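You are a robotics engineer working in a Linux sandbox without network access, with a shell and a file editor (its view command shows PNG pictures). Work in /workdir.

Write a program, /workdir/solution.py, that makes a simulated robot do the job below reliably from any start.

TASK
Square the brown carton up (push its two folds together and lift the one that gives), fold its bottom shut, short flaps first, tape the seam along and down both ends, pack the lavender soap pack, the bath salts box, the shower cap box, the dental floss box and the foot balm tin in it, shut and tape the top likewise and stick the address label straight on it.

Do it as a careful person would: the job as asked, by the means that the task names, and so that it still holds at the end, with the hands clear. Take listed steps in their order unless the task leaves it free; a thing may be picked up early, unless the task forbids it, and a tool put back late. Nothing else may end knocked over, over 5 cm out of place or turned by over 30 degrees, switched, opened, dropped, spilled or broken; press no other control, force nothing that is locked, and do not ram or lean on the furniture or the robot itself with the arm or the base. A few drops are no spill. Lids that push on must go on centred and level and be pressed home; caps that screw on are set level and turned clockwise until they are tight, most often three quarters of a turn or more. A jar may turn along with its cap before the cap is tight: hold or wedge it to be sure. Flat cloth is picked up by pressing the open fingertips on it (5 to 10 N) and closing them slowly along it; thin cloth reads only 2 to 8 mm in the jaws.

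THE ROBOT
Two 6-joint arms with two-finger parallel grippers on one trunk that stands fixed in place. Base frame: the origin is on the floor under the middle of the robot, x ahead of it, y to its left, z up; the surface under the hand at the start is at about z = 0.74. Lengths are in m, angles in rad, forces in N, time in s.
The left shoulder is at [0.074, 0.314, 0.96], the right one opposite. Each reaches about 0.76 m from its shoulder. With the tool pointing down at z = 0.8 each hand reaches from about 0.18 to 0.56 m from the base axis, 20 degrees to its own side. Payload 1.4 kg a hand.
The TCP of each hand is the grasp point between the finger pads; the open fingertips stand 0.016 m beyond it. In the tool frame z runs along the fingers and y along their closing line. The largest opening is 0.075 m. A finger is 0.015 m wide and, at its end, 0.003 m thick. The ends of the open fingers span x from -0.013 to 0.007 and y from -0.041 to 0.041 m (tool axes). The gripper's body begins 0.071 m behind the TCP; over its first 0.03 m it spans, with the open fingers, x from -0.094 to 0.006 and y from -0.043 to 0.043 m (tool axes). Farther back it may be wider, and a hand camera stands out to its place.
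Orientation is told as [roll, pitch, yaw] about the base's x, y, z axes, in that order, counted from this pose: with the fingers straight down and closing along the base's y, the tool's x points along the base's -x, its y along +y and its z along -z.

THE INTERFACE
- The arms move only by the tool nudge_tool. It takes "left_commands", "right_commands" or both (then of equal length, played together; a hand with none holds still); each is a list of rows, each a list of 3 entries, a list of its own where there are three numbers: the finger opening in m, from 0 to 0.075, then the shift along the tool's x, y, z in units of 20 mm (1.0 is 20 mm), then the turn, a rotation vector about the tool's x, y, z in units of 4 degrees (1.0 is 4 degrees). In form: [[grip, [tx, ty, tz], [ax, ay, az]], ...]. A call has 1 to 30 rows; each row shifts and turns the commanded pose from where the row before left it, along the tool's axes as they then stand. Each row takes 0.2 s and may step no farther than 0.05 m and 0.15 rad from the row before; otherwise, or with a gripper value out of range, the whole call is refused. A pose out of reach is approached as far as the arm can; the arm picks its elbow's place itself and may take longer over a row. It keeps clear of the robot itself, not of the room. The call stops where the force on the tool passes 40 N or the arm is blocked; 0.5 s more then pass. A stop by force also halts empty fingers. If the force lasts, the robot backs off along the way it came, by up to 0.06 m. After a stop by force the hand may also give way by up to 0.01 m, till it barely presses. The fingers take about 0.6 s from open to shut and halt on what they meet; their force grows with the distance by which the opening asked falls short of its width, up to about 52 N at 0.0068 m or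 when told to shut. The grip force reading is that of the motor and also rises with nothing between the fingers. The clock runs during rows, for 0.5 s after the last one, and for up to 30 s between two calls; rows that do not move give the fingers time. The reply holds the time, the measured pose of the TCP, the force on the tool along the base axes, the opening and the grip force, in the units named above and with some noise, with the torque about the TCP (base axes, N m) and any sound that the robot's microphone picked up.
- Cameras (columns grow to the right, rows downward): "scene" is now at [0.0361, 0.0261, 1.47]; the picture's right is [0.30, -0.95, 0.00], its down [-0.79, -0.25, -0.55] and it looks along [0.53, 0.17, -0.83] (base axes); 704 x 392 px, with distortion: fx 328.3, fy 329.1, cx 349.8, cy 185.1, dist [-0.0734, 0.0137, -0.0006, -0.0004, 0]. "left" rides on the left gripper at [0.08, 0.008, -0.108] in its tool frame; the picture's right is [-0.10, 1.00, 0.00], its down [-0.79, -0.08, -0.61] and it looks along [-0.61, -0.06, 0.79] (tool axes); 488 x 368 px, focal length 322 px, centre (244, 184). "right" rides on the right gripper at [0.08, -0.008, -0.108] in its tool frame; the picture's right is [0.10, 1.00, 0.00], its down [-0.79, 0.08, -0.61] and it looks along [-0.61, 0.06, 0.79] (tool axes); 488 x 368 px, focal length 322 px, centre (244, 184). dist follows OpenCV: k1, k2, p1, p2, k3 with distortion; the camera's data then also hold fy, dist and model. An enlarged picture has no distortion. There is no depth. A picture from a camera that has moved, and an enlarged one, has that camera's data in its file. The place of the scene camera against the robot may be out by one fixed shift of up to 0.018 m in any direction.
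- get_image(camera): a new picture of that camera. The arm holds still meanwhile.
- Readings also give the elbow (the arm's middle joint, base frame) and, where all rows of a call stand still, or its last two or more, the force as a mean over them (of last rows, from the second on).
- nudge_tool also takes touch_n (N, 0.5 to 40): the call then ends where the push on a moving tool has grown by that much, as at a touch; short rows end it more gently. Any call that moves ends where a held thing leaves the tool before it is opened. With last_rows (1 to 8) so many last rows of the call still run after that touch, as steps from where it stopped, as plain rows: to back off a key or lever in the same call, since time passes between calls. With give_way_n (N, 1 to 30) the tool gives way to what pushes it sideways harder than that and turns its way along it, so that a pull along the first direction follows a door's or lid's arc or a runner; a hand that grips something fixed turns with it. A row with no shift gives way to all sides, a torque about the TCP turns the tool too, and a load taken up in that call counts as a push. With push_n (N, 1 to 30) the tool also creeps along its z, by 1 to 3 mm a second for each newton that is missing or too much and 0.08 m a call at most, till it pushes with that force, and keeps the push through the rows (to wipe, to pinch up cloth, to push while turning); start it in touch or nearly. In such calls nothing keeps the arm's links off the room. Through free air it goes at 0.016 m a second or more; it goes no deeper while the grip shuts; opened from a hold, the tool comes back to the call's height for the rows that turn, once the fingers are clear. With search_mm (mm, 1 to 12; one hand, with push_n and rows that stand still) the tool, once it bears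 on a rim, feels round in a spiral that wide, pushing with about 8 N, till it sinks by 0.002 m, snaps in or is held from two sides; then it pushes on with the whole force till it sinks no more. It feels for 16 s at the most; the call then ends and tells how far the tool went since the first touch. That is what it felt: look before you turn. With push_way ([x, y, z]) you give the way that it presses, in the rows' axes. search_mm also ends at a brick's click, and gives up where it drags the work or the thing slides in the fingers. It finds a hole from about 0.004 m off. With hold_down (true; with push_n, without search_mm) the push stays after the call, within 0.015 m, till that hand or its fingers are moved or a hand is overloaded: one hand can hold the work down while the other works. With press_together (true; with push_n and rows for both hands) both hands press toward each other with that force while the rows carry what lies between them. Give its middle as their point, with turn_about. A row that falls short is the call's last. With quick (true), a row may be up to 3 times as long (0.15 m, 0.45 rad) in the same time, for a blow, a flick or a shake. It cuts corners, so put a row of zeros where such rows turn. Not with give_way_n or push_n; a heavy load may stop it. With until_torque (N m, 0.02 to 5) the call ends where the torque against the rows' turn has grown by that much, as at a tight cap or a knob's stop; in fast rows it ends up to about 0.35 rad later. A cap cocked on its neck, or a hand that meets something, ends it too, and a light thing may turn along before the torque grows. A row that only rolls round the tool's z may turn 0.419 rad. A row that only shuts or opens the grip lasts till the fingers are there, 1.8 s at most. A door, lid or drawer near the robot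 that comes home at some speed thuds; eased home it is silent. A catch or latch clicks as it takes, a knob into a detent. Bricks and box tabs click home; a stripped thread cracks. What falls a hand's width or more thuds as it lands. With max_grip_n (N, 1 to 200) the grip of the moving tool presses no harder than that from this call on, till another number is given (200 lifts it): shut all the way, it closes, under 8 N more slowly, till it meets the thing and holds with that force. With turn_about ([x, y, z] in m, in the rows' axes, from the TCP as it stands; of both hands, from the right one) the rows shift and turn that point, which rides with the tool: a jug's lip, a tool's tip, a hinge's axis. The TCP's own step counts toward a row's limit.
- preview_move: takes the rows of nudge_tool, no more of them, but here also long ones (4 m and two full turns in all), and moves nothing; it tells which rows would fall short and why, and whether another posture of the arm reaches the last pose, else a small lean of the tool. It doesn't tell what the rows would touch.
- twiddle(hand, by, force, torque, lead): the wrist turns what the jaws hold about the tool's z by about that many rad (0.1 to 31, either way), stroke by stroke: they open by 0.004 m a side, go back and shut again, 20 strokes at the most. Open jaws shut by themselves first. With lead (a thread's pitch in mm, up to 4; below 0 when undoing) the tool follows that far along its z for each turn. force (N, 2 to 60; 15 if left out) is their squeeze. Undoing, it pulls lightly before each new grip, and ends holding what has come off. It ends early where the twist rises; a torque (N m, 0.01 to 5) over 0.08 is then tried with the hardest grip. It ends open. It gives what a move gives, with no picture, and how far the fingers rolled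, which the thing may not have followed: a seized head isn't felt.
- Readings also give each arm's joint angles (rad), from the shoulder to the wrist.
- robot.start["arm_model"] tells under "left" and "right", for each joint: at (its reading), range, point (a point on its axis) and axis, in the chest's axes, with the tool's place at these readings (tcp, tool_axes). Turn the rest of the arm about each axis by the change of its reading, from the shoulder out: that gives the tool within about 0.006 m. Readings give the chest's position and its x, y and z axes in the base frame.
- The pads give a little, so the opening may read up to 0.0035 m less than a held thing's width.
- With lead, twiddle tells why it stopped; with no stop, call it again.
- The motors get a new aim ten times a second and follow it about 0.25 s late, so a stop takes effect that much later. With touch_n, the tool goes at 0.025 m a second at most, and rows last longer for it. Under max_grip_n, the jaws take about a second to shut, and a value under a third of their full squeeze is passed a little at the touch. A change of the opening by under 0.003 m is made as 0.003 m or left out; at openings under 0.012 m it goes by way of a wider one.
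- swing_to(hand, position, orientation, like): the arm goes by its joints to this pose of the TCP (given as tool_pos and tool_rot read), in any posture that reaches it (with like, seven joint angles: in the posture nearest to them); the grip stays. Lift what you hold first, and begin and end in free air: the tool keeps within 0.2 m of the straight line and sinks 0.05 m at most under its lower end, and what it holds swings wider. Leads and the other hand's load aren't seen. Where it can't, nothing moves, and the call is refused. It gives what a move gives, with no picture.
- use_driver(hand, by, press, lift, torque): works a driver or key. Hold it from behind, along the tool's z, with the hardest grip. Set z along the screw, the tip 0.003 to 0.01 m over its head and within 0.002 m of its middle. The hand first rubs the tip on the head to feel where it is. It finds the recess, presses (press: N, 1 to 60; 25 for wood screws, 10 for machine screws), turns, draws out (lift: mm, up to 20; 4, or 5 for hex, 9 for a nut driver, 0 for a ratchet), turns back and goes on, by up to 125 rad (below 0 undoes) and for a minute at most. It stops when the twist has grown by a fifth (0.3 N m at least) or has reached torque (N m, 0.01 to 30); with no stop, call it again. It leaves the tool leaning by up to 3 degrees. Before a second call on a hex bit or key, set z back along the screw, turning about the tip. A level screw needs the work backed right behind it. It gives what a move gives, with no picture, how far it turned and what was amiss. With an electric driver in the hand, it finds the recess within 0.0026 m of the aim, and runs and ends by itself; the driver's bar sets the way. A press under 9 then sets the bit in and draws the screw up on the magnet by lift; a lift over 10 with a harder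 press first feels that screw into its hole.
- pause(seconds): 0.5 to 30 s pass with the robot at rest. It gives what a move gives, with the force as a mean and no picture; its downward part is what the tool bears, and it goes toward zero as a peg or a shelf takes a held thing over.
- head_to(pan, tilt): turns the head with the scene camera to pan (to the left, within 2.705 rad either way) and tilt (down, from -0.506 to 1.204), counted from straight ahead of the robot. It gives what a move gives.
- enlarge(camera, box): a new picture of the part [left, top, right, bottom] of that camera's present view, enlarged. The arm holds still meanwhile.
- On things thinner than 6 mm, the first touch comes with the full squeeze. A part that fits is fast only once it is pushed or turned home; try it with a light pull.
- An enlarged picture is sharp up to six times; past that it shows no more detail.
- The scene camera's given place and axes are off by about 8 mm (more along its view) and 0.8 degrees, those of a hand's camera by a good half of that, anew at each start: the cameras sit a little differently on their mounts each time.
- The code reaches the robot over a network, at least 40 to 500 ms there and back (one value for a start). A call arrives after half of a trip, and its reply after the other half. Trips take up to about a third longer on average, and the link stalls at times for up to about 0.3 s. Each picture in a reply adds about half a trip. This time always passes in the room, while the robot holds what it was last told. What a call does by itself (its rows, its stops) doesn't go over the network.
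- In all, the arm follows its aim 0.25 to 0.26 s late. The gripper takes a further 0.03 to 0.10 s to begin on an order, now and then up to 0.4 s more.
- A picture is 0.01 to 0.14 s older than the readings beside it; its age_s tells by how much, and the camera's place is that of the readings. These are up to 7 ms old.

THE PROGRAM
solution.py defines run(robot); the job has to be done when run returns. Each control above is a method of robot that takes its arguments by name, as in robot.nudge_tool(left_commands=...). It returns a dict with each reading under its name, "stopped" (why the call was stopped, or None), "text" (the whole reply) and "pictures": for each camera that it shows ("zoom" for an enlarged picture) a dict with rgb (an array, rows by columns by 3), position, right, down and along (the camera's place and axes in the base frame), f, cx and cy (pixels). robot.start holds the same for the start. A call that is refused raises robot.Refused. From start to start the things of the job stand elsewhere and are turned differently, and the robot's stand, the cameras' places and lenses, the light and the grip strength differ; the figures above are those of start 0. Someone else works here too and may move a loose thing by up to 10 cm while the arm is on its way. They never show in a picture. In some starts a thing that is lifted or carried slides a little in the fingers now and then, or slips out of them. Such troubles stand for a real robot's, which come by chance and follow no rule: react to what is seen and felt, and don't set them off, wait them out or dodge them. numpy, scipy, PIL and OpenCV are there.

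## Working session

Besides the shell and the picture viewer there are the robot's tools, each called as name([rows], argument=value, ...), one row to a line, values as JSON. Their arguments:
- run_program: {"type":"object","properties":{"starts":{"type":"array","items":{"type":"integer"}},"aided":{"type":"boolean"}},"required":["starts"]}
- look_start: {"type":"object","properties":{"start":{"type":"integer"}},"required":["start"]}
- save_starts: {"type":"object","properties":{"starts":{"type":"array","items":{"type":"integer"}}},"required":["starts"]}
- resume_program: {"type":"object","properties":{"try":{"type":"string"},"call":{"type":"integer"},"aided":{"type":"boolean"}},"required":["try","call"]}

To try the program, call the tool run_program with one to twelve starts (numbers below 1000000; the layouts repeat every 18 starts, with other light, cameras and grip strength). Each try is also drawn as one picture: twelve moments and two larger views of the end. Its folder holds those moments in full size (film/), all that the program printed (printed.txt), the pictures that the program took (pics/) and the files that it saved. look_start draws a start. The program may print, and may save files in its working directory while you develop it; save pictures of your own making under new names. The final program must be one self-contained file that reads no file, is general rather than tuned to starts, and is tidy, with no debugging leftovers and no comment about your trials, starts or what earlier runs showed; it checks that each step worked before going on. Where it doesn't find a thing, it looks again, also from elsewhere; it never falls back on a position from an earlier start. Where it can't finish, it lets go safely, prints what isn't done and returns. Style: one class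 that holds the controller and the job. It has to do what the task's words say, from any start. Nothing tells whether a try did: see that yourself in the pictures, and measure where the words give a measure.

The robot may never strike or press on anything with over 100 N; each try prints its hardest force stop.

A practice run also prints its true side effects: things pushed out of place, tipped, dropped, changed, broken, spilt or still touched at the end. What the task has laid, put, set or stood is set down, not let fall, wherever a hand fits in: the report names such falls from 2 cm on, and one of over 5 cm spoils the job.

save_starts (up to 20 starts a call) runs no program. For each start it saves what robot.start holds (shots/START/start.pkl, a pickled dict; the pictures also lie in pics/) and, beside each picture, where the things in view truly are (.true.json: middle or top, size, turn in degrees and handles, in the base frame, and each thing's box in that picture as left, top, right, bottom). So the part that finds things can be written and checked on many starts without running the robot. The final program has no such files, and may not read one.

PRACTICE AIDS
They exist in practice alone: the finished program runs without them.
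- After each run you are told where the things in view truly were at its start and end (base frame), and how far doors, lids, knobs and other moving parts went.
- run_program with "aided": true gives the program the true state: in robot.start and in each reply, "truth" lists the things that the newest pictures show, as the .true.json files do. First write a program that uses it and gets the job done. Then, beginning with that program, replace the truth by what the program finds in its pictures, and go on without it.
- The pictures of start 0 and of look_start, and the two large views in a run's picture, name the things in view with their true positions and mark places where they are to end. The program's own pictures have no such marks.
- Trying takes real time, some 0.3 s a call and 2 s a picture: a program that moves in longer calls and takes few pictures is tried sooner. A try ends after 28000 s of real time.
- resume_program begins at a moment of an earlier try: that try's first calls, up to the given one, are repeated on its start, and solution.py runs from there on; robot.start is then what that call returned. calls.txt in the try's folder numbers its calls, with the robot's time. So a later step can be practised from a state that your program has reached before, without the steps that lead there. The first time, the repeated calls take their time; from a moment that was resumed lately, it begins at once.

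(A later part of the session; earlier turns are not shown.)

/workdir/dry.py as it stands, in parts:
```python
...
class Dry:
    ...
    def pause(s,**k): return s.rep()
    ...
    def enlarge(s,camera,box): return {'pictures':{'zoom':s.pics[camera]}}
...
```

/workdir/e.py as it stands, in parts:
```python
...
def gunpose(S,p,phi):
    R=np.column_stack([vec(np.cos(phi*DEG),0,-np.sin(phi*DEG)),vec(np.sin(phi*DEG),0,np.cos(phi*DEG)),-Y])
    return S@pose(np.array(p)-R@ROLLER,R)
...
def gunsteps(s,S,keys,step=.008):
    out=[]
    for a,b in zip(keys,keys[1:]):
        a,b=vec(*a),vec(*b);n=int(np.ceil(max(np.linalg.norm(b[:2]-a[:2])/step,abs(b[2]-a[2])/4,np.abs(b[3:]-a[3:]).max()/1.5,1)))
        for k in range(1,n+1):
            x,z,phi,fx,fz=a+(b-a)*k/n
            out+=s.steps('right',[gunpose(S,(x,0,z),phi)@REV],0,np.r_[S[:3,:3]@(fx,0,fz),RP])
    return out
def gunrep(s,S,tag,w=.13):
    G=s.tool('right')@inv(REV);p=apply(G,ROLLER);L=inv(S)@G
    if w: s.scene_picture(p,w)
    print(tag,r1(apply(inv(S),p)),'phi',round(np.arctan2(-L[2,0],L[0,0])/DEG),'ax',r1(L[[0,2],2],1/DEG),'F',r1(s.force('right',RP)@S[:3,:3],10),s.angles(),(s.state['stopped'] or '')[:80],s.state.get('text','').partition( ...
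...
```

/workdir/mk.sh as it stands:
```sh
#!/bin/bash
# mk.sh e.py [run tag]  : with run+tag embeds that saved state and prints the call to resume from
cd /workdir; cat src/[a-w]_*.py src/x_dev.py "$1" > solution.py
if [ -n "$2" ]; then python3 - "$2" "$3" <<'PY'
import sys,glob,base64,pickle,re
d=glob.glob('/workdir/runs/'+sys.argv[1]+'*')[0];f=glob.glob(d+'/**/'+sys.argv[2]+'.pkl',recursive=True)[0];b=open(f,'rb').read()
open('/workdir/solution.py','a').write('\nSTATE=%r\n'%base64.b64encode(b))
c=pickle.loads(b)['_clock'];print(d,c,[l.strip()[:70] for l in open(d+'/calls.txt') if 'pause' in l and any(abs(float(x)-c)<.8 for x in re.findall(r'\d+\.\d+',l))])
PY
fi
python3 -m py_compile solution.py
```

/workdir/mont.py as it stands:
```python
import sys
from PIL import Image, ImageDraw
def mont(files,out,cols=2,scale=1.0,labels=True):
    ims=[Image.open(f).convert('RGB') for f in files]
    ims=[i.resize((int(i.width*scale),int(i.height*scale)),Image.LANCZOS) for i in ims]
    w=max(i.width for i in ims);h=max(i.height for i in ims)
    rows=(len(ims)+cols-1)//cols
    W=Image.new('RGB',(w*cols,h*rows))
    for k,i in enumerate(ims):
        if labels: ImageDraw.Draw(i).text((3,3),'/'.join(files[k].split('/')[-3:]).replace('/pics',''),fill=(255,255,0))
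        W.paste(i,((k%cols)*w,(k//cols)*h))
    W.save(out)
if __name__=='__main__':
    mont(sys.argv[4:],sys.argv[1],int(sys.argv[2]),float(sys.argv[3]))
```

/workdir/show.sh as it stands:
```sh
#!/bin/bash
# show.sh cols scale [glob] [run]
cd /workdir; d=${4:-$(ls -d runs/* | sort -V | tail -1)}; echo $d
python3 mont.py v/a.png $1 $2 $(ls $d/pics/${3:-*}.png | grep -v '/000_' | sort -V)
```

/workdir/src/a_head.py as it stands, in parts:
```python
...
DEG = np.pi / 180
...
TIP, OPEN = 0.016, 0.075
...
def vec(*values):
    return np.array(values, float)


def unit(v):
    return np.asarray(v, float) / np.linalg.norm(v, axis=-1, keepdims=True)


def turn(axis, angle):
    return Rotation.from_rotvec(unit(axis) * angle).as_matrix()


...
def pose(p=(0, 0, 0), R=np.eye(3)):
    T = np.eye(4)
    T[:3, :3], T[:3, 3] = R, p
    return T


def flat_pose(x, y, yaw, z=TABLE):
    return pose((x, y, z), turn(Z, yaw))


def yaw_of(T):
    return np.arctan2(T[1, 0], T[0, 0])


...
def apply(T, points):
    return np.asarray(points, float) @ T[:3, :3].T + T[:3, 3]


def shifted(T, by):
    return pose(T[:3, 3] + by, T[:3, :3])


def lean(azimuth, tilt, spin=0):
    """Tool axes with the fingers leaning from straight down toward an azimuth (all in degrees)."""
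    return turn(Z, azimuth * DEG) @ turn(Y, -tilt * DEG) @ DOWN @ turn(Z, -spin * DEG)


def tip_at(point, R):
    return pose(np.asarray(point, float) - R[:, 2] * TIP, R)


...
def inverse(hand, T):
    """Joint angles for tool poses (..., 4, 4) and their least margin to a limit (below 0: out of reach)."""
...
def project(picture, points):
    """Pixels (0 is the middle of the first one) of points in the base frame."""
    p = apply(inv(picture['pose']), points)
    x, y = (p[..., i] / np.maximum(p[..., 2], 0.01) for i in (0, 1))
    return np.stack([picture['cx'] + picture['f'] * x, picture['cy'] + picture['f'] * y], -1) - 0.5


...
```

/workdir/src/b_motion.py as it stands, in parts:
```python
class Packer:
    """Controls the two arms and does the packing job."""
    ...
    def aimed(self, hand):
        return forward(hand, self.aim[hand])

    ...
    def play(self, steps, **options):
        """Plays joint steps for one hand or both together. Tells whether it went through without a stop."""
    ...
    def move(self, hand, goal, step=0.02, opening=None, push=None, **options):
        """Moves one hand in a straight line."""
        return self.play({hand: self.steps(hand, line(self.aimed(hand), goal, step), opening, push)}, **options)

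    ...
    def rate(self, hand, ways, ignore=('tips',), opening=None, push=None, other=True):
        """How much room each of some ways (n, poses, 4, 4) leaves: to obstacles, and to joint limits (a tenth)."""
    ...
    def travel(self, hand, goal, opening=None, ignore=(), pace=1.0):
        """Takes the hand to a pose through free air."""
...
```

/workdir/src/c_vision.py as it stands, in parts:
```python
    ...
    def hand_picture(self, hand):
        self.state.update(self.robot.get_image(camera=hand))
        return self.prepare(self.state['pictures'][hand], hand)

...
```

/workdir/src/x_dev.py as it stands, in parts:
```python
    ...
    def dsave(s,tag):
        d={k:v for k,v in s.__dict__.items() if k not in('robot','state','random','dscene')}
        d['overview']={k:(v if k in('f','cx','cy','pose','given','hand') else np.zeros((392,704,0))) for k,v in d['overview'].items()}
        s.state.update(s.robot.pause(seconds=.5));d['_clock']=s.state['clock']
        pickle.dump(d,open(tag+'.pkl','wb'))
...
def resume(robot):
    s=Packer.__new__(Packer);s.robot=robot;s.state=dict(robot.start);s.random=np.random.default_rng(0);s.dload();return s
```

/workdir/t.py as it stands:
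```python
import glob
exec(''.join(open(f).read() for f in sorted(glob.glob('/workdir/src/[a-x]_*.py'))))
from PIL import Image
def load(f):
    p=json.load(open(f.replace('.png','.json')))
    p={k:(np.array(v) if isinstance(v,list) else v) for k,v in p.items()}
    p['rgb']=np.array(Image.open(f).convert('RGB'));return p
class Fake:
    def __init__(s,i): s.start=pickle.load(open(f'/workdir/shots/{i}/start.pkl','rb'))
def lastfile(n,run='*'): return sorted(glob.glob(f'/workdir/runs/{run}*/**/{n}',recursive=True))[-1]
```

View /workdir/v/a.png

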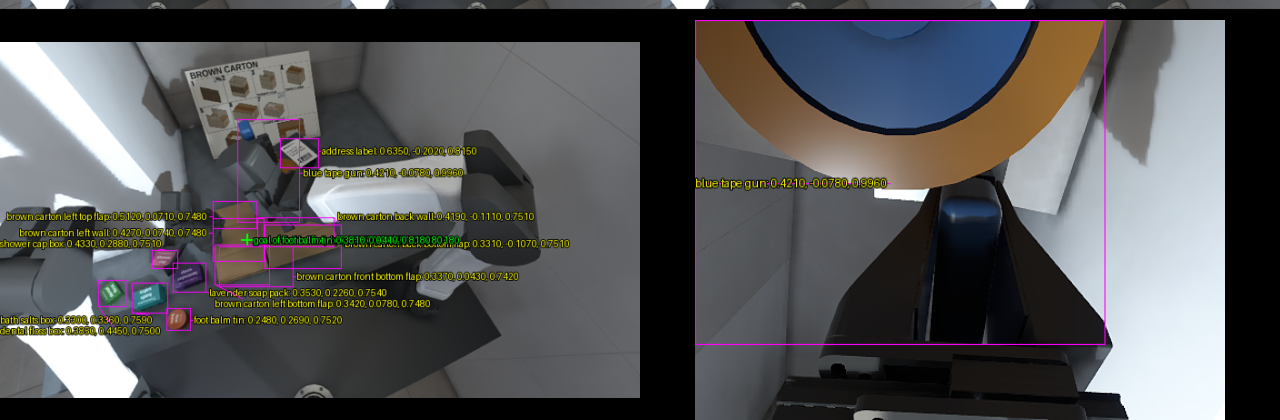

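```bash
cd /workdir && cat >> g.py <<'E'
def watch(s,h,p,others,az=range(-150,0,10),tl=(50,60,70,78),ds=(.25,.32),pref=lambda a,t:0):
    m=s.mounts[h];ray=m[:3,:3]@unit((0,-.3,1));c=[];Ts=[]
    for a in az:
      for t in tl:
        way=lean(a,t)[:,2];n=np.cross(ray,way)
        for d in ds:
          for sp in range(0,360,20):
            R=turn(way,sp*DEG)@turn(n,np.arccos(ray@way));Ts.append([pose(p-way*d-R@m[:3,3],R)]);c.append((a,t,d,sp))
    r=np.min([s.rate(h,Ts,(),other=q) for q in others],0);i=(np.minimum(r,.025)*1e4+[pref(*k[:2]) for k in c]).argmax();print('!watch',c[i],r[i]);return Ts[i][0]
def hzoom(s,h,p,rad=.09):
    if not hasattr(s,'wp'): s.wp=s.hand_picture(h)
    pic=s.wp;c=project(pic,p);b=pic['f']*rad/np.linalg.norm(p-pic['pose'][:3,3])*vec(1.33,1);b=np.minimum(b,(243,183));c=np.clip(c,b,vec(488,368)-b)
    s.state.update(s.robot.enlarge(camera=h,box=[int(x) for x in np.r_[c-b,c+b]]))
E
cat g.py > e.py; cat >> e.py <<'E'
def run(robot):
    s=resume(robot);h='right';C=s.carton
    S=flat_pose(*apply(C,(.15,.0,0))[:2],yaw_of(C));H=.024
    s.move('left',shifted(s.aimed('left'),Z*.002));s.move('left',shifted(s.aimed('left'),Z*.06))
    s.play({h:gunsteps(s,S,[(-.007,H,80,0,-15),(-.01,H,85,0,0),(-.01,H+.05,85,0,0)])})
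    Q=[inverse(h,gunpose(S,(x,0,z),f)@REV)[0] for x,z,f in((-.01,H+.05,85),(0,H,60),(.09,H,125))]
    p=apply(S,(.03,0,.03))
    s.travel('left',watch(s,'left',p,Q,pref=lambda a,t:a/2+t));hzoom(s,'left',p,.11);s.dsave('w')
    last=(-.01,H+.05,85,0,0)
    for tag,phi,x0,x1,f in (('a',125,.09,.04,8),('b',60,.09,.02,8),('c',90,.0,.07,8)):
        s.play({h:gunsteps(s,S,[last,(x0,H+.03,phi,0,0),(x0,H,phi,0,0),(x0,H,phi,0,-f)])});robot.pause(seconds=2);hzoom(s,'left',apply(S,(x0,0,.03)),.05)
        last=(x1,H+.03,phi,0,0)
        s.play({h:gunsteps(s,S,[(x0,H,phi,0,-f),(x1,H,phi,0,-f),(x1,H,phi,0,0),last])});gunrep(s,S,tag,0);hzoom(s,'left',p,.09)
E
./mk.sh e.py 046 t1; python3 dry.py 7
```

```text
/workdir/runs/046_start7 114.2 ['62 114.2 s pause']
dry ok 10 calls ['!watch (-50, 78, 0.25, 220) 0.034028682704085725']
```

resume_program(try="046_start7", call=62, aided=true)

```text
start 7: the program ran to its end; ended at 162 s after 22 calls; force stops 0; side effects: pc gun is still touched; picture: runs/047_start7/film.png
truly, at the start (base frame, m): brown carton middle [0.426, 0.039, 0.742], turned -92.0 degrees; lavender soap pack middle [0.353, 0.226, 0.754], turned 92.0 degrees; brown carton inside top [0.381, 0.041, 0.818], turned -92.0 degrees; bath salts box middle [0.33, 0.336, 0.759], turned 92.0 degrees; shower cap box middle [0.433, 0.288, 0.751], turned -112.0 degrees; dental floss box middle [0.385, 0.445, 0.75], turned 28.0 degrees; foot balm tin middle [0.248, 0.269, 0.752], turned 164.0 degrees; address label middle [0.635, -0.202, 0.815], turned -69.0 degrees; blue tape gun middle [0.433, -0.408, 0.769], turned -7.0 degrees; brown carton left bottom flap middle [0.342, 0.078, 0.748], turned to 0.0 degrees (shut 90.0, open 0.0); brown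 carton right bottom flap middle [0.333, -0.142, 0.744], turned to -0.0 degrees (shut 90.0, open 0.0); brown carton left wall middle [0.427, 0.074, 0.748], turned to 2.0 degrees (shut 90.0, open 0.0); brown carton front bottom flap middle [0.337, 0.043, 0.742], turned to 0.0 degrees (shut 90.0, open 0.0); brown carton right wall middle [0.418, -0.146, 0.744], turned to 2.0 degrees (shut 90.0, open 0.0); brown carton back bottom flap middle [0.331, -0.107, 0.751], turned to 0.0 degrees (shut 90.0, open 0.0); brown carton back wall middle [0.419, -0.111, 0.751], turned to 178.0 degrees (shut 90.0, open 0.0)
truly, at the end (base frame, m): brown carton middle [0.426, 0.039, 0.742], turned -92.0 degrees; lavender soap pack middle [0.353, 0.226, 0.754], turned 92.0 degrees; brown carton inside top [0.381, 0.041, 0.818], turned -92.0 degrees; bath salts box middle [0.33, 0.336, 0.759], turned 92.0 degrees; foot balm tin middle [0.248, 0.269, 0.752], turned 164.0 degrees; address label middle [0.635, -0.202, 0.815], turned -69.0 degrees; blue tape gun middle [0.412, -0.233, 0.934], turned -150.0 degrees; brown carton back bottom flap middle [0.331, -0.107, 0.751], turned to 0.0 degrees (shut 90.0, open 0.0); brown carton front bottom flap middle [0.337, 0.043, 0.742], turned to 0.0 degrees (shut 90.0, open 0.0); brown carton back wall middle [0.419, -0.111, 0.751], turned to 178.0 degrees (shut 90.0, open 0.0); brown carton left bottom flap middle [0.342, 0.078, 0.748], turned to 0.0 degrees (shut 90.0, open 0.0); brown carton left wall middle [0.427, 0.074, 0.748], turned to 2.0 degrees (shut 90.0, open 0.0); brown carton back top flap middle [0.508, -0.114, 0.751], turned to 0.0 degrees (shut 90.0, open 0.0); brown carton front top flap middle [0.514, 0.035, 0.742], turned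 to 0.0 degrees (shut 90.0, open 0.0); brown carton left top flap middle [0.512, 0.071, 0.748], turned to 0.0 degrees (shut 90.0, open 0.0); label feeder middle [0.659, -0.193, 0.777], turned -69.0 degrees
truly, parts that move: brown carton left bottom flap turns from 90 (shut) to 0 (open) degrees: 0 at the start, 0 to 0 on the way, 0 at the end; brown carton right bottom flap turns from 90 (shut) to 0 (open) degrees: -0 at the start, -0 to -0 on the way, 0 at the end; brown carton left wall turns from 90 (shut) to 0 (open) degrees: 2 at the start, 2 to 2 on the way, 2 at the end; brown carton front bottom flap turns from 90 (shut) to 0 (open) degrees: 0 at the start, 0 to 0 on the way, 0 at the end; brown carton right wall turns from 90 (shut) to 0 (open) degrees: 2 at the start, 2 to 2 on the way, 2 at the end; brown carton back bottom flap turns from 90 (shut) to 0 (open) degrees: 0 at the start, 0 to 0 on the way, 0 at the end; brown carton back wall turns from 90 (shut) to 0 (open) degrees: 178 at the start, 178 to 178 on the way, 178 at the end; brown carton right top flap turns from 90 (shut) to 0 (open) degrees: -0 at the start, -0 to -0 on the way, -0 at the end
!watch (-50, 78, 0.25, 220) 0.034028682704085725
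a [40, -3, 48] phi 125 ax [0, 1] F [-25, 24, -27] C[426,39,742]y-92t0 LW=2 RW=2  
b [23, -3, 49] phi 60 ax [0, 1] F [0, 1, -8] C[426,39,742]y-92t0 LW=2 RW=2  
c [73, -7, 47] phi 90 ax [1, 1] F [-4, -3, -6] C[426,39,742]y-92t0 LW=2 RW=2
```

```bash
cd /workdir && ./show.sh 4 0.78 '*zoom*'
```

```text
runs/047_start7
```

View /workdir/v/a.png

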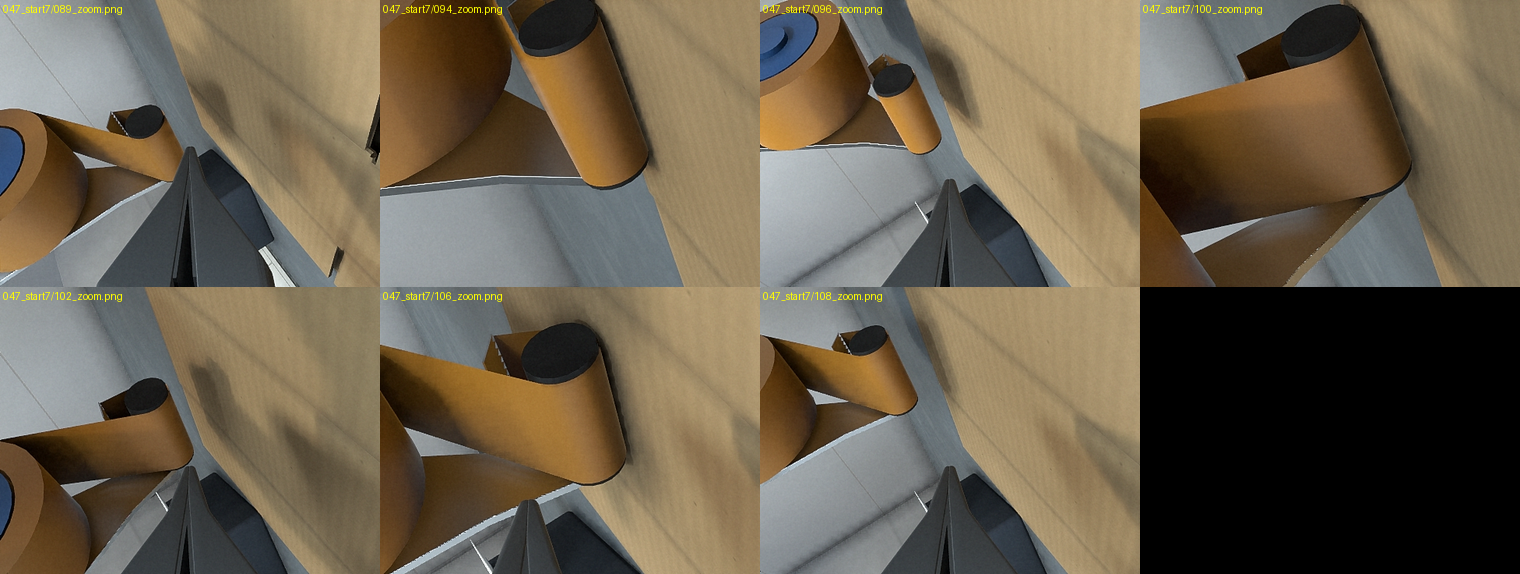

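```bash
cd /workdir
cat > /tmp/s2.py <<'E'
exec(open('/workdir/t.py').read())
s=Packer(Fake(7));u,v=-Y,X
print('max roll  (rows hinge x, cols y)')
for x in (.25,.3,.35,.42,.48):
    row=[]
    for y in (-.05,-.15,-.25,-.35):
        best=0
        for t in (-20,-10,0,10,20,30):
          for sp in (90,-90):
            R=turn(u,7*DEG)@turn(v,t*DEG)@lean(0,0,sp);sg=np.sign(R[:,1]@v);pt=vec(.003,sg*.0355,TIP);p=vec(x,y,.75)
            Ts=[[pose(p-Q@pt,Q)] for Q in (turn(u,-a*DEG)@R for a in range(0,90,3))]
            r=s.rate('right',Ts,('tips','table'),other=False)>.006
            best=max(best,3*(np.argmin(np.r_[r,False])-1))
        row.append(best)
    print(x,row)
print('min hinge x for grip (rows lean, cols y) : x/skew/spin')
for lam in (25,35,45,55):
    row=[]
    for y in (-.05,-.15,-.25,-.35):
        best=(9,)
        xs=np.arange(.2,.5,.01)
        for t in (-30,-15,0,15,30,45):
          for sp in (90,-90):
            R=turn(u,lam*DEG)@turn(v,t*DEG)@lean(0,0,sp)
            Ts=[[tip_at((x-.045,y,.76),R),shifted(tip_at((x-.045,y,.76),R),vec(-.02,0,.005))] for x in xs]
            r=s.rate('right',Ts,('tips',),opening=.04,other=False)>.008
            if r.any(): best=min(best,(round(xs[r.argmax()],2),t,sp))
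        row.append('/'.join(map(str,best)))
    print(lam,row)
E
python3 /tmp/s2.py
```

```text
max roll  (rows hinge x, cols y)
0.25 [np.int64(66), np.int64(78), np.int64(72), np.int64(69)]
0.3 [np.int64(63), np.int64(66), np.int64(63), np.int64(60)]
0.35 [np.int64(54), np.int64(60), np.int64(54), np.int64(54)]
0.42 [np.int64(51), np.int64(48), np.int64(42), np.int64(42)]
0.48 [np.int64(39), np.int64(39), np.int64(33), np.int64(33)]
min hinge x for grip (rows lean, cols y) : x/skew/spin
25 ['0.32/-30/90', '0.32/-30/90', '0.32/-30/90', '0.31/30/-90']
35 ['0.36/-15/90', '0.36/-15/90', '0.36/-15/90', '0.35/15/-90']
45 ['0.38/-15/90', '0.38/-15/90', '0.38/-15/90', '0.37/15/-90']
55 ['0.4/-15/90', '0.4/-15/90', '0.44/-15/90', '0.44/15/-90']
```

```bash
cd /workdir && ls && cat src/a_head.py
```

```text
__pycache__
an.py
cal.py
cal2.py
dev.py
dry.py
e.py
e2.py
g.py
lib.py
mk.sh
mont.py
pics
plot.py
runs
shots
show.sh
solution.py
src
start0
t.py
top.py
v
vis.py
import cv2
import numpy as np
from scipy.optimize import least_squares
from scipy.spatial.transform import Rotation

X, Y, Z = np.eye(3)
DEG = np.pi / 180
TABLE = 0.74
SIDE = {'left': 1, 'right': -1}
HANDS = tuple(SIDE)
DOWN = np.diag([-1.0, 1.0, -1.0])

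# Arm: link lengths, joint ranges, joint stiffness and the lead that overcomes each joint's friction.
UPPER_ARM, FOREARM, FOREARM_BEND = 0.264, np.hypot(0.245, 0.06), np.arctan2(0.06, 0.245)
WRIST_DROP, WRIST_TO_TCP = 0.074, np.array([0.044, 0.0, 0.1663])
Q_MIN = np.array([-2.583, -1.536, 0.035, -1.536, 0.035, -2.059])
Q_MAX = np.array([3.019, 2.059, 3.054, 1.536, 3.107, 2.059])
STIFFNESS = np.array([80.0, 80.0, 80.0, 10.0, 10.0, 10.0])
FRICTION_LEAD = np.array([0.005, 0.012, 0.009, 0.010, 0.007, 0.006])
TIP, OPEN = 0.016, 0.075

# Balls (x, y, z, radius) that fill the palm and one finger, in tool axes.
PALM = np.array([(-.044, 0, -.135, .033), (-.044, 0, -.105, .033), (-.075, 0, -.092, .02),
                 (.08, 0, -.114, .02), (.05, 0, -.116, .008), (.02, 0, -.116, .008)]
                + [(x, y, -.072, .015) for x in (-.009, -.032, -.056, -.079) for y in (-.029, .029)])
FINGER = np.array([(x, .011, -.054, .013) for x in (-.009, -.032, -.056, -.079)]
                  + [(-.007, .008, -.033, .01), (-.026, .008, -.033, .01), (-.045, .007, -.033, .009),
                     (-.005, .003, -.014, .007), (-.018, .003, -.014, .007), (-.031, .003, -.016, .007),
                     (-.003, .002, 0, .005), (-.015, .002, 0, .005), (-.003, .001, .012, .004)])
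FINGERTIPS = np.r_[35:41, 48:54]


class Trouble(Exception):
    """A step of the job did not work."""


def vec(*values):
    return np.array(values, float)


def unit(v):
    return np.asarray(v, float) / np.linalg.norm(v, axis=-1, keepdims=True)


def turn(axis, angle):
    return Rotation.from_rotvec(unit(axis) * angle).as_matrix()


def rotvec(R):
    return Rotation.from_matrix(R).as_rotvec()


def from_rotvec(w):
    return Rotation.from_rotvec(w).as_matrix()


def wrap(angle, period=2 * np.pi):
    return (angle + period / 2) % period - period / 2


def pose(p=(0, 0, 0), R=np.eye(3)):
    T = np.eye(4)
    T[:3, :3], T[:3, 3] = R, p
    return T


def flat_pose(x, y, yaw, z=TABLE):
    return pose((x, y, z), turn(Z, yaw))


def yaw_of(T):
    return np.arctan2(T[1, 0], T[0, 0])


def inv(T):
    return pose(-T[:3, :3].T @ T[:3, 3], T[:3, :3].T)


def apply(T, points):
    return np.asarray(points, float) @ T[:3, :3].T + T[:3, 3]


def shifted(T, by):
    return pose(T[:3, 3] + by, T[:3, :3])


def lean(azimuth, tilt, spin=0):
    """Tool axes with the fingers leaning from straight down toward an azimuth (all in degrees)."""
    return turn(Z, azimuth * DEG) @ turn(Y, -tilt * DEG) @ DOWN @ turn(Z, -spin * DEG)


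def tip_at(point, R):
    return pose(np.asarray(point, float) - R[:, 2] * TIP, R)


def line(start, end, step=0.02, turn_step=0.1):
    """Poses along the straight way from start to end, without start."""
    shift, w = end[:3, 3] - start[:3, 3], rotvec(start[:3, :3].T @ end[:3, :3])
    count = max(1, int(np.ceil(max(np.linalg.norm(shift) / step, np.linalg.norm(w) / turn_step))))
    return [pose(start[:3, 3] + shift * k / count, start[:3, :3] @ from_rotvec(w * k / count))
            for k in range(1, count + 1)]


def chain(hand, q):
    """Points on the joint axes, the axes, the TCP and the tool axes for joint angles (..., 6)."""
    side, q = SIDE[hand], np.asarray(q, float)
    q0, q1, q2, q3, q4, q5 = (q[..., i, None] for i in range(6))
    out = np.cos(q0) * X - side * np.sin(q0) * Y
    across = np.cross(Z, out)

    def raised(angle):
        return np.sin(angle) * out + np.cos(angle) * Z

    base = vec(0.06, 0.3 * side, 0.96) + 0 * out
    shoulder = base + 0.02 * out
    elbow = shoulder + UPPER_ARM * raised(q1)
    knuckle = elbow + FOREARM * raised(q1 + q2 - FOREARM_BEND)
    up, ahead = raised(q1 + q2 + q3 - np.pi), raised(q1 + q2 + q3 - np.pi / 2)
    wrist = knuckle - WRIST_DROP * up
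    yaw, roll = side * (q4 - np.pi / 2), side * q5
    back = np.cos(yaw) * up - np.sin(yaw) * across
    beside = np.cos(yaw) * across + np.sin(yaw) * up
    R = np.stack([-np.cos(roll) * ahead - np.sin(roll) * beside,
                  np.cos(roll) * beside - np.sin(roll) * ahead, -back], -1)
    points = np.stack([base, shoulder, elbow, knuckle, wrist, wrist], -2)
    axes = np.stack([-side * Z + 0 * out, across, across, across, side * ahead, side * back], -2)
    return points, axes, wrist + R @ WRIST_TO_TCP, R


def forward(hand, q):
    return pose(*chain(hand, q)[2:])


def inverse(hand, T):
    """Joint angles for tool poses (..., 4, 4) and their least margin to a limit (below 0: out of reach)."""
    side, R = SIDE[hand], T[..., :3, :3]
    d = T[..., :3, 3] - R @ WRIST_TO_TCP - vec(0.06, 0.3 * side, 0.96)
    azimuth = np.arctan2(d[..., 1], d[..., 0])
    out = np.cos(azimuth)[..., None] * X + np.sin(azimuth)[..., None] * Y
    across = np.cross(Z, out)
    back = -R[..., 2]
    pitch = np.arctan2((back * out).sum(-1), back[..., 2])
    yaw = -np.arcsin(np.clip((back * across).sum(-1), -1, 1))
    roll = np.arctan2(-(R[..., 0] * across).sum(-1), (R[..., 1] * across).sum(-1))
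    r = np.hypot(d[..., 0], d[..., 1]) - 0.02 + WRIST_DROP * np.sin(pitch)
    z = d[..., 2] + WRIST_DROP * np.cos(pitch)
    cosine = (r * r + z * z - UPPER_ARM ** 2 - FOREARM ** 2) / (2 * UPPER_ARM * FOREARM)
    bend = np.arccos(np.clip(cosine, -1, 1))
    q1 = np.arctan2(r, z) - np.arctan2(FOREARM * np.sin(bend), UPPER_ARM + FOREARM * np.cos(bend))
    q2 = bend + FOREARM_BEND
    q = np.stack([-side * azimuth, q1, q2, wrap(pitch - q1 - q2 + np.pi), np.pi / 2 + side * yaw, side * roll], -1)
    margin = np.minimum(np.minimum(q - Q_MIN, Q_MAX - q).min(-1), bend - 0.25)
    return q, margin - np.maximum(np.abs(cosine) - 1, 0)


def bend_for(hand, q, push):
    """How far the joints give under a push: a force, then its place on the tool, then a moment."""
    if push is None:
        return 0
    points, axes, tcp, R = chain(hand, q)
    at = tcp + R @ (Z * TIP if len(push) == 3 else push[3:6])
    torques = np.cross(axes, at[..., None, :] - points) @ push[:3]
    return (torques + (axes @ push[6:] if len(push) == 9 else 0)) / STIFFNESS


def arm_balls(hand, q, opening, extra=None):
    """Centres (..., n, 3) and radii of the balls that fill an arm and what it holds."""
    points, axes, tcp, R = chain(hand, q)
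    shoulder, elbow, knuckle, wrist = (points[..., i, :] for i in range(1, 5))
    along = unit(knuckle - elbow)
    above = np.cos(FOREARM_BEND) * np.cross(along, axes[..., 2, :]) + np.sin(FOREARM_BEND) * along
    root, ahead = elbow + 0.06 * above, axes[..., 4, :] * SIDE[hand]
    balls = [(shoulder + (elbow - shoulder) * t, .045) for t in (.3, .55, .8, 1)]
    balls += [(root + (knuckle - root) * t, r)
              for t, r in ((.1, .048), (.3, .043), (.5, .04), (.7, .037), (.85, .037), (1, .042))]
    balls += [(wrist + .062 * ahead, .042), (wrist + .05 * ahead + .04 * unit(knuckle - wrist), .04),
              (wrist, .036), (wrist + .03 * ahead, .036)]
    finger = FINGER + vec(0, opening / 2, 0, 0)
    local = np.vstack([PALM, finger, finger * vec(1, -1, 1, 1)] + ([] if extra is None else [extra]))
    centres = tcp[..., None, :] + local[:, :3] @ np.swapaxes(R, -1, -2)
    return (np.concatenate([np.stack([c for c, _ in balls], -2), centres], -2),
            np.r_[[r for _, r in balls], local[:, 3]])


def block(low, high, T=np.eye(4)):
    """An obstacle: the pose of its middle and its half sizes."""
    low, high = vec(*low), vec(*high)
    return T @ pose((low + high) / 2), (high - low) / 2


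def block_distance(obstacle, points):
    T, half = obstacle
    beyond = np.abs((points - T[:3, 3]) @ T[:3, :3]) - half
    return np.linalg.norm(np.maximum(beyond, 0), axis=-1) + np.minimum(beyond.max(-1), 0)


CORNERS = np.array([(x, y, z) for x in (-1, 1) for y in (-1, 1) for z in (-1, 1)], float)

# Carton: inner length and width, card thickness, and for long and short flaps the hinge's distance from the middle.
LENGTH, WIDTH, CARD, FLAP = 0.22, 0.15, 0.0035, 0.076
HINGE, SLOT, FLAT = (0.0503, 0.0461), 0.003, 2 * DEG
WALLS = ('front', 'right', 'back', 'left')


def wall_frames(opening):
    """Middle of each wall's inner face: x along the wall, y toward the carton's top, z inward."""
    rise = WIDTH * vec(np.cos(opening), 0, np.sin(opening))
    return [pose(), pose(LENGTH / 2 * X + rise / 2, turn(Y, -opening)), pose(rise, turn(Y, -np.pi)),
            pose(-LENGTH / 2 * X + rise / 2, turn(Y, -np.pi - opening))]


def carton_panels(opening, bottom=(0, 0, 0, 0), top=(0, 0, 0, 0)):
    """The four walls and eight flaps as blocks in the front wall's frame. Flap angles count inward."""
    walls, flaps = [], []
    for i, T in enumerate(wall_frames(opening)):
        half, hinge = (WIDTH if i % 2 else LENGTH) / 2, HINGE[i % 2]
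        walls.append(block((-half - 0.001, -hinge, -CARD), (half + 0.001, hinge, 0), T))
        for end, angle in ((-1, bottom[i]), (1, top[i])):
            root = T @ pose((0, end * hinge, -CARD / 2), turn(X, end * angle) @ turn(Z, (1 - end) * np.pi / 2))
            flaps.append(block((-half + SLOT, 0, -CARD / 2), (half - SLOT, FLAP, CARD / 2), root))
    return walls + flaps


def placed(T, blocks):
    return [(T @ B, half) for B, half in blocks]


# Tape gun, lying on its side: x along the handle toward the head, z up from the table.
ROLL, ROLL_RADIUS = vec(0.036, 0.008, 0.031), 0.054
ROLLER, ROLLER_RADIUS = vec(0.1415, -0.0505, 0.031), 0.012
HANDLE_Y, HANDLE_WIDTH = -0.0178, 0.022
GUN_BLOCKS = [block((-.1535, -.029, 0), (-.03, -.007, .047)), block((-.018, -.046, 0), (.09, .062, .058)),
              block((.09, -.0625, 0), (.1535, -.015, .058))]
GUN_BALLS = np.array([(x, HANDLE_Y, .029, .02) for x in (-.138, -.11, -.08, -.05)]
                     + [(.036 + .04 * np.cos(a), .008 + .04 * np.sin(a), z, .018)
                        for a in np.arange(10) * np.pi / 5 for z in (.014, .044)]
                     + [(x, y, z, .014) for x, y in ((.1415, -.0505), (.11, -.036)) for z in (.012, .031, .048)])


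def camera_pose(picture):
    axes = Rotation.from_matrix(np.column_stack([picture[k] for k in ('right', 'down', 'along')])).as_matrix()
    return pose(picture['position'], axes)


def project(picture, points):
    """Pixels (0 is the middle of the first one) of points in the base frame."""
    p = apply(inv(picture['pose']), points)
    x, y = (p[..., i] / np.maximum(p[..., 2], 0.01) for i in (0, 1))
    return np.stack([picture['cx'] + picture['f'] * x, picture['cy'] + picture['f'] * y], -1) - 0.5


def rays(picture, pixels):
    d = (np.asarray(pixels, float) + 0.5 - (picture['cx'], picture['cy'])) / picture['f']
    return unit(np.concatenate([d, np.ones_like(d[..., :1])], -1) @ picture['pose'][:3, :3].T)


def on_level(picture, pixels, z):
    d, eye = rays(picture, pixels), picture['pose'][:3, 3]
    return eye + d * (z - eye[2]) / d[..., 2:]


def sample(image, pixels):
    pixels = np.asarray(pixels, np.float32)
    return cv2.remap(image, pixels[..., 0], pixels[..., 1], cv2.INTER_LINEAR, borderMode=cv2.BORDER_CONSTANT)


def silhouette(picture, blocks, scale=1):
    mask = np.zeros(np.array(picture['rgb'].shape[:2]) * scale, np.uint8)
    for T, half in blocks:
        corners = (project(picture, apply(T, CORNERS * half)) + 0.5) * scale - 0.5
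        cv2.fillConvexPoly(mask, cv2.convexHull(np.clip(corners * 8, -1e6, 1e6).astype(np.int32)), 255, shift=3)
    return mask


def outline(picture, blocks, spacing=0.008):
    """Points on the outline of some blocks: the block's number, the point in it, and the outward way in the picture."""
    numbers, points, normals, pixels = [], [], [], []
    for number, (T, half) in enumerate(blocks):
        eye = apply(inv(T), picture['pose'][:3, 3])
        for axis in np.flatnonzero(half > 0.005):
            b, c = (axis + 1) % 3, (axis + 2) % 3
            for sb, sc in ((1, 1), (1, -1), (-1, 1), (-1, -1)):
                if (sb * eye[b] > half[b]) == (sc * eye[c] > half[c]):
                    continue
                local = np.zeros((int(2 * half[axis] / spacing) + 1, 3))
                local[:, axis] = np.linspace(0.003 - half[axis], half[axis] - 0.003, len(local))
                local[:, b], local[:, c] = sb * half[b], sc * half[c]
                at = project(picture, apply(T, local))
                way = unit(at[-1] - at[0] + 1e-9)
                normal = vec(way[1], -way[0])
                normal *= np.sign(normal @ (at.mean(0) - project(picture, T[:3, 3])))
                numbers += [number] * len(local)
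                points += list(local)
                normals += [normal] * len(local)
                pixels += list(at)
    numbers, points, normals, pixels = map(np.array, (numbers, points, normals, pixels))
    beyond = pixels[:, None] + normals[:, None] * vec(1.0, 2.5, 4.5)[:, None]
    keep = sample(silhouette(picture, blocks, 2), beyond * 2 + 0.5).max(1) < 128
    return numbers[keep], points[keep], normals[keep], pixels[keep]


def card_map(rgb):
    """How much each pixel looks like brown card, from 0 to 1."""
    r, g, b = np.moveaxis(cv2.GaussianBlur(rgb, (0, 0), 0.6), -1, 0)
    total = r + g + b + 6
    warmth = (r - b) / total
    hue = (g - b) / np.maximum(r - b, 1)
    return (np.clip((warmth - 0.05) / 0.07, 0, 1) * np.clip((0.36 - warmth) / 0.05, 0, 1)
            * np.clip((0.33 - np.abs(hue - 0.55)) / 0.1, 0, 1)).astype(np.float32)


def find_edges(picture, pixels, normals, reach):
    """Looks along the normals for the place where card ends. Gives the offsets and which of them count."""
    along = np.arange(-reach - 4, reach + 4.01, 0.5)
    sideways = normals[:, ::-1] * (1, -1)
    grid = pixels[:, None] + normals[:, None] * along[:, None]
    card = sum(sample(picture['card'], grid + k * sideways[:, None]) for k in (-1.5, 0, 1.5)) / 3
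    clear = sample(picture['clear'], grid)
    total, hidden = np.cumsum(card, 1), np.cumsum(clear < 0.99, 1)
    score = (2 * total[:, 8:-8] - total[:, :-16] - total[:, 16:]) / 8
    score *= hidden[:, 16:] == hidden[:, :-16]
    best = (score - 0.3 * np.abs(along[8:-8]) / (reach + 2)).argmax(1)
    rows = np.arange(len(best))
    offset = along[8:-8][best] + 0.25
    near = pixels[:, None] + normals[:, None] * (offset[:, None] + np.arange(-3, 3.01, 0.5))[..., None]
    warm = sum(sample(picture['warm'], near + k * sideways[:, None]) for k in (-1.5, 0, 1.5))
    drop = np.maximum(warm[:, :-1] - warm[:, 1:], 0) ** 2
    offset += drop @ np.arange(-2.75, 3, 0.5) / (drop.sum(1) + 1e-6)
    return offset, score[rows, best] > 0.5
```

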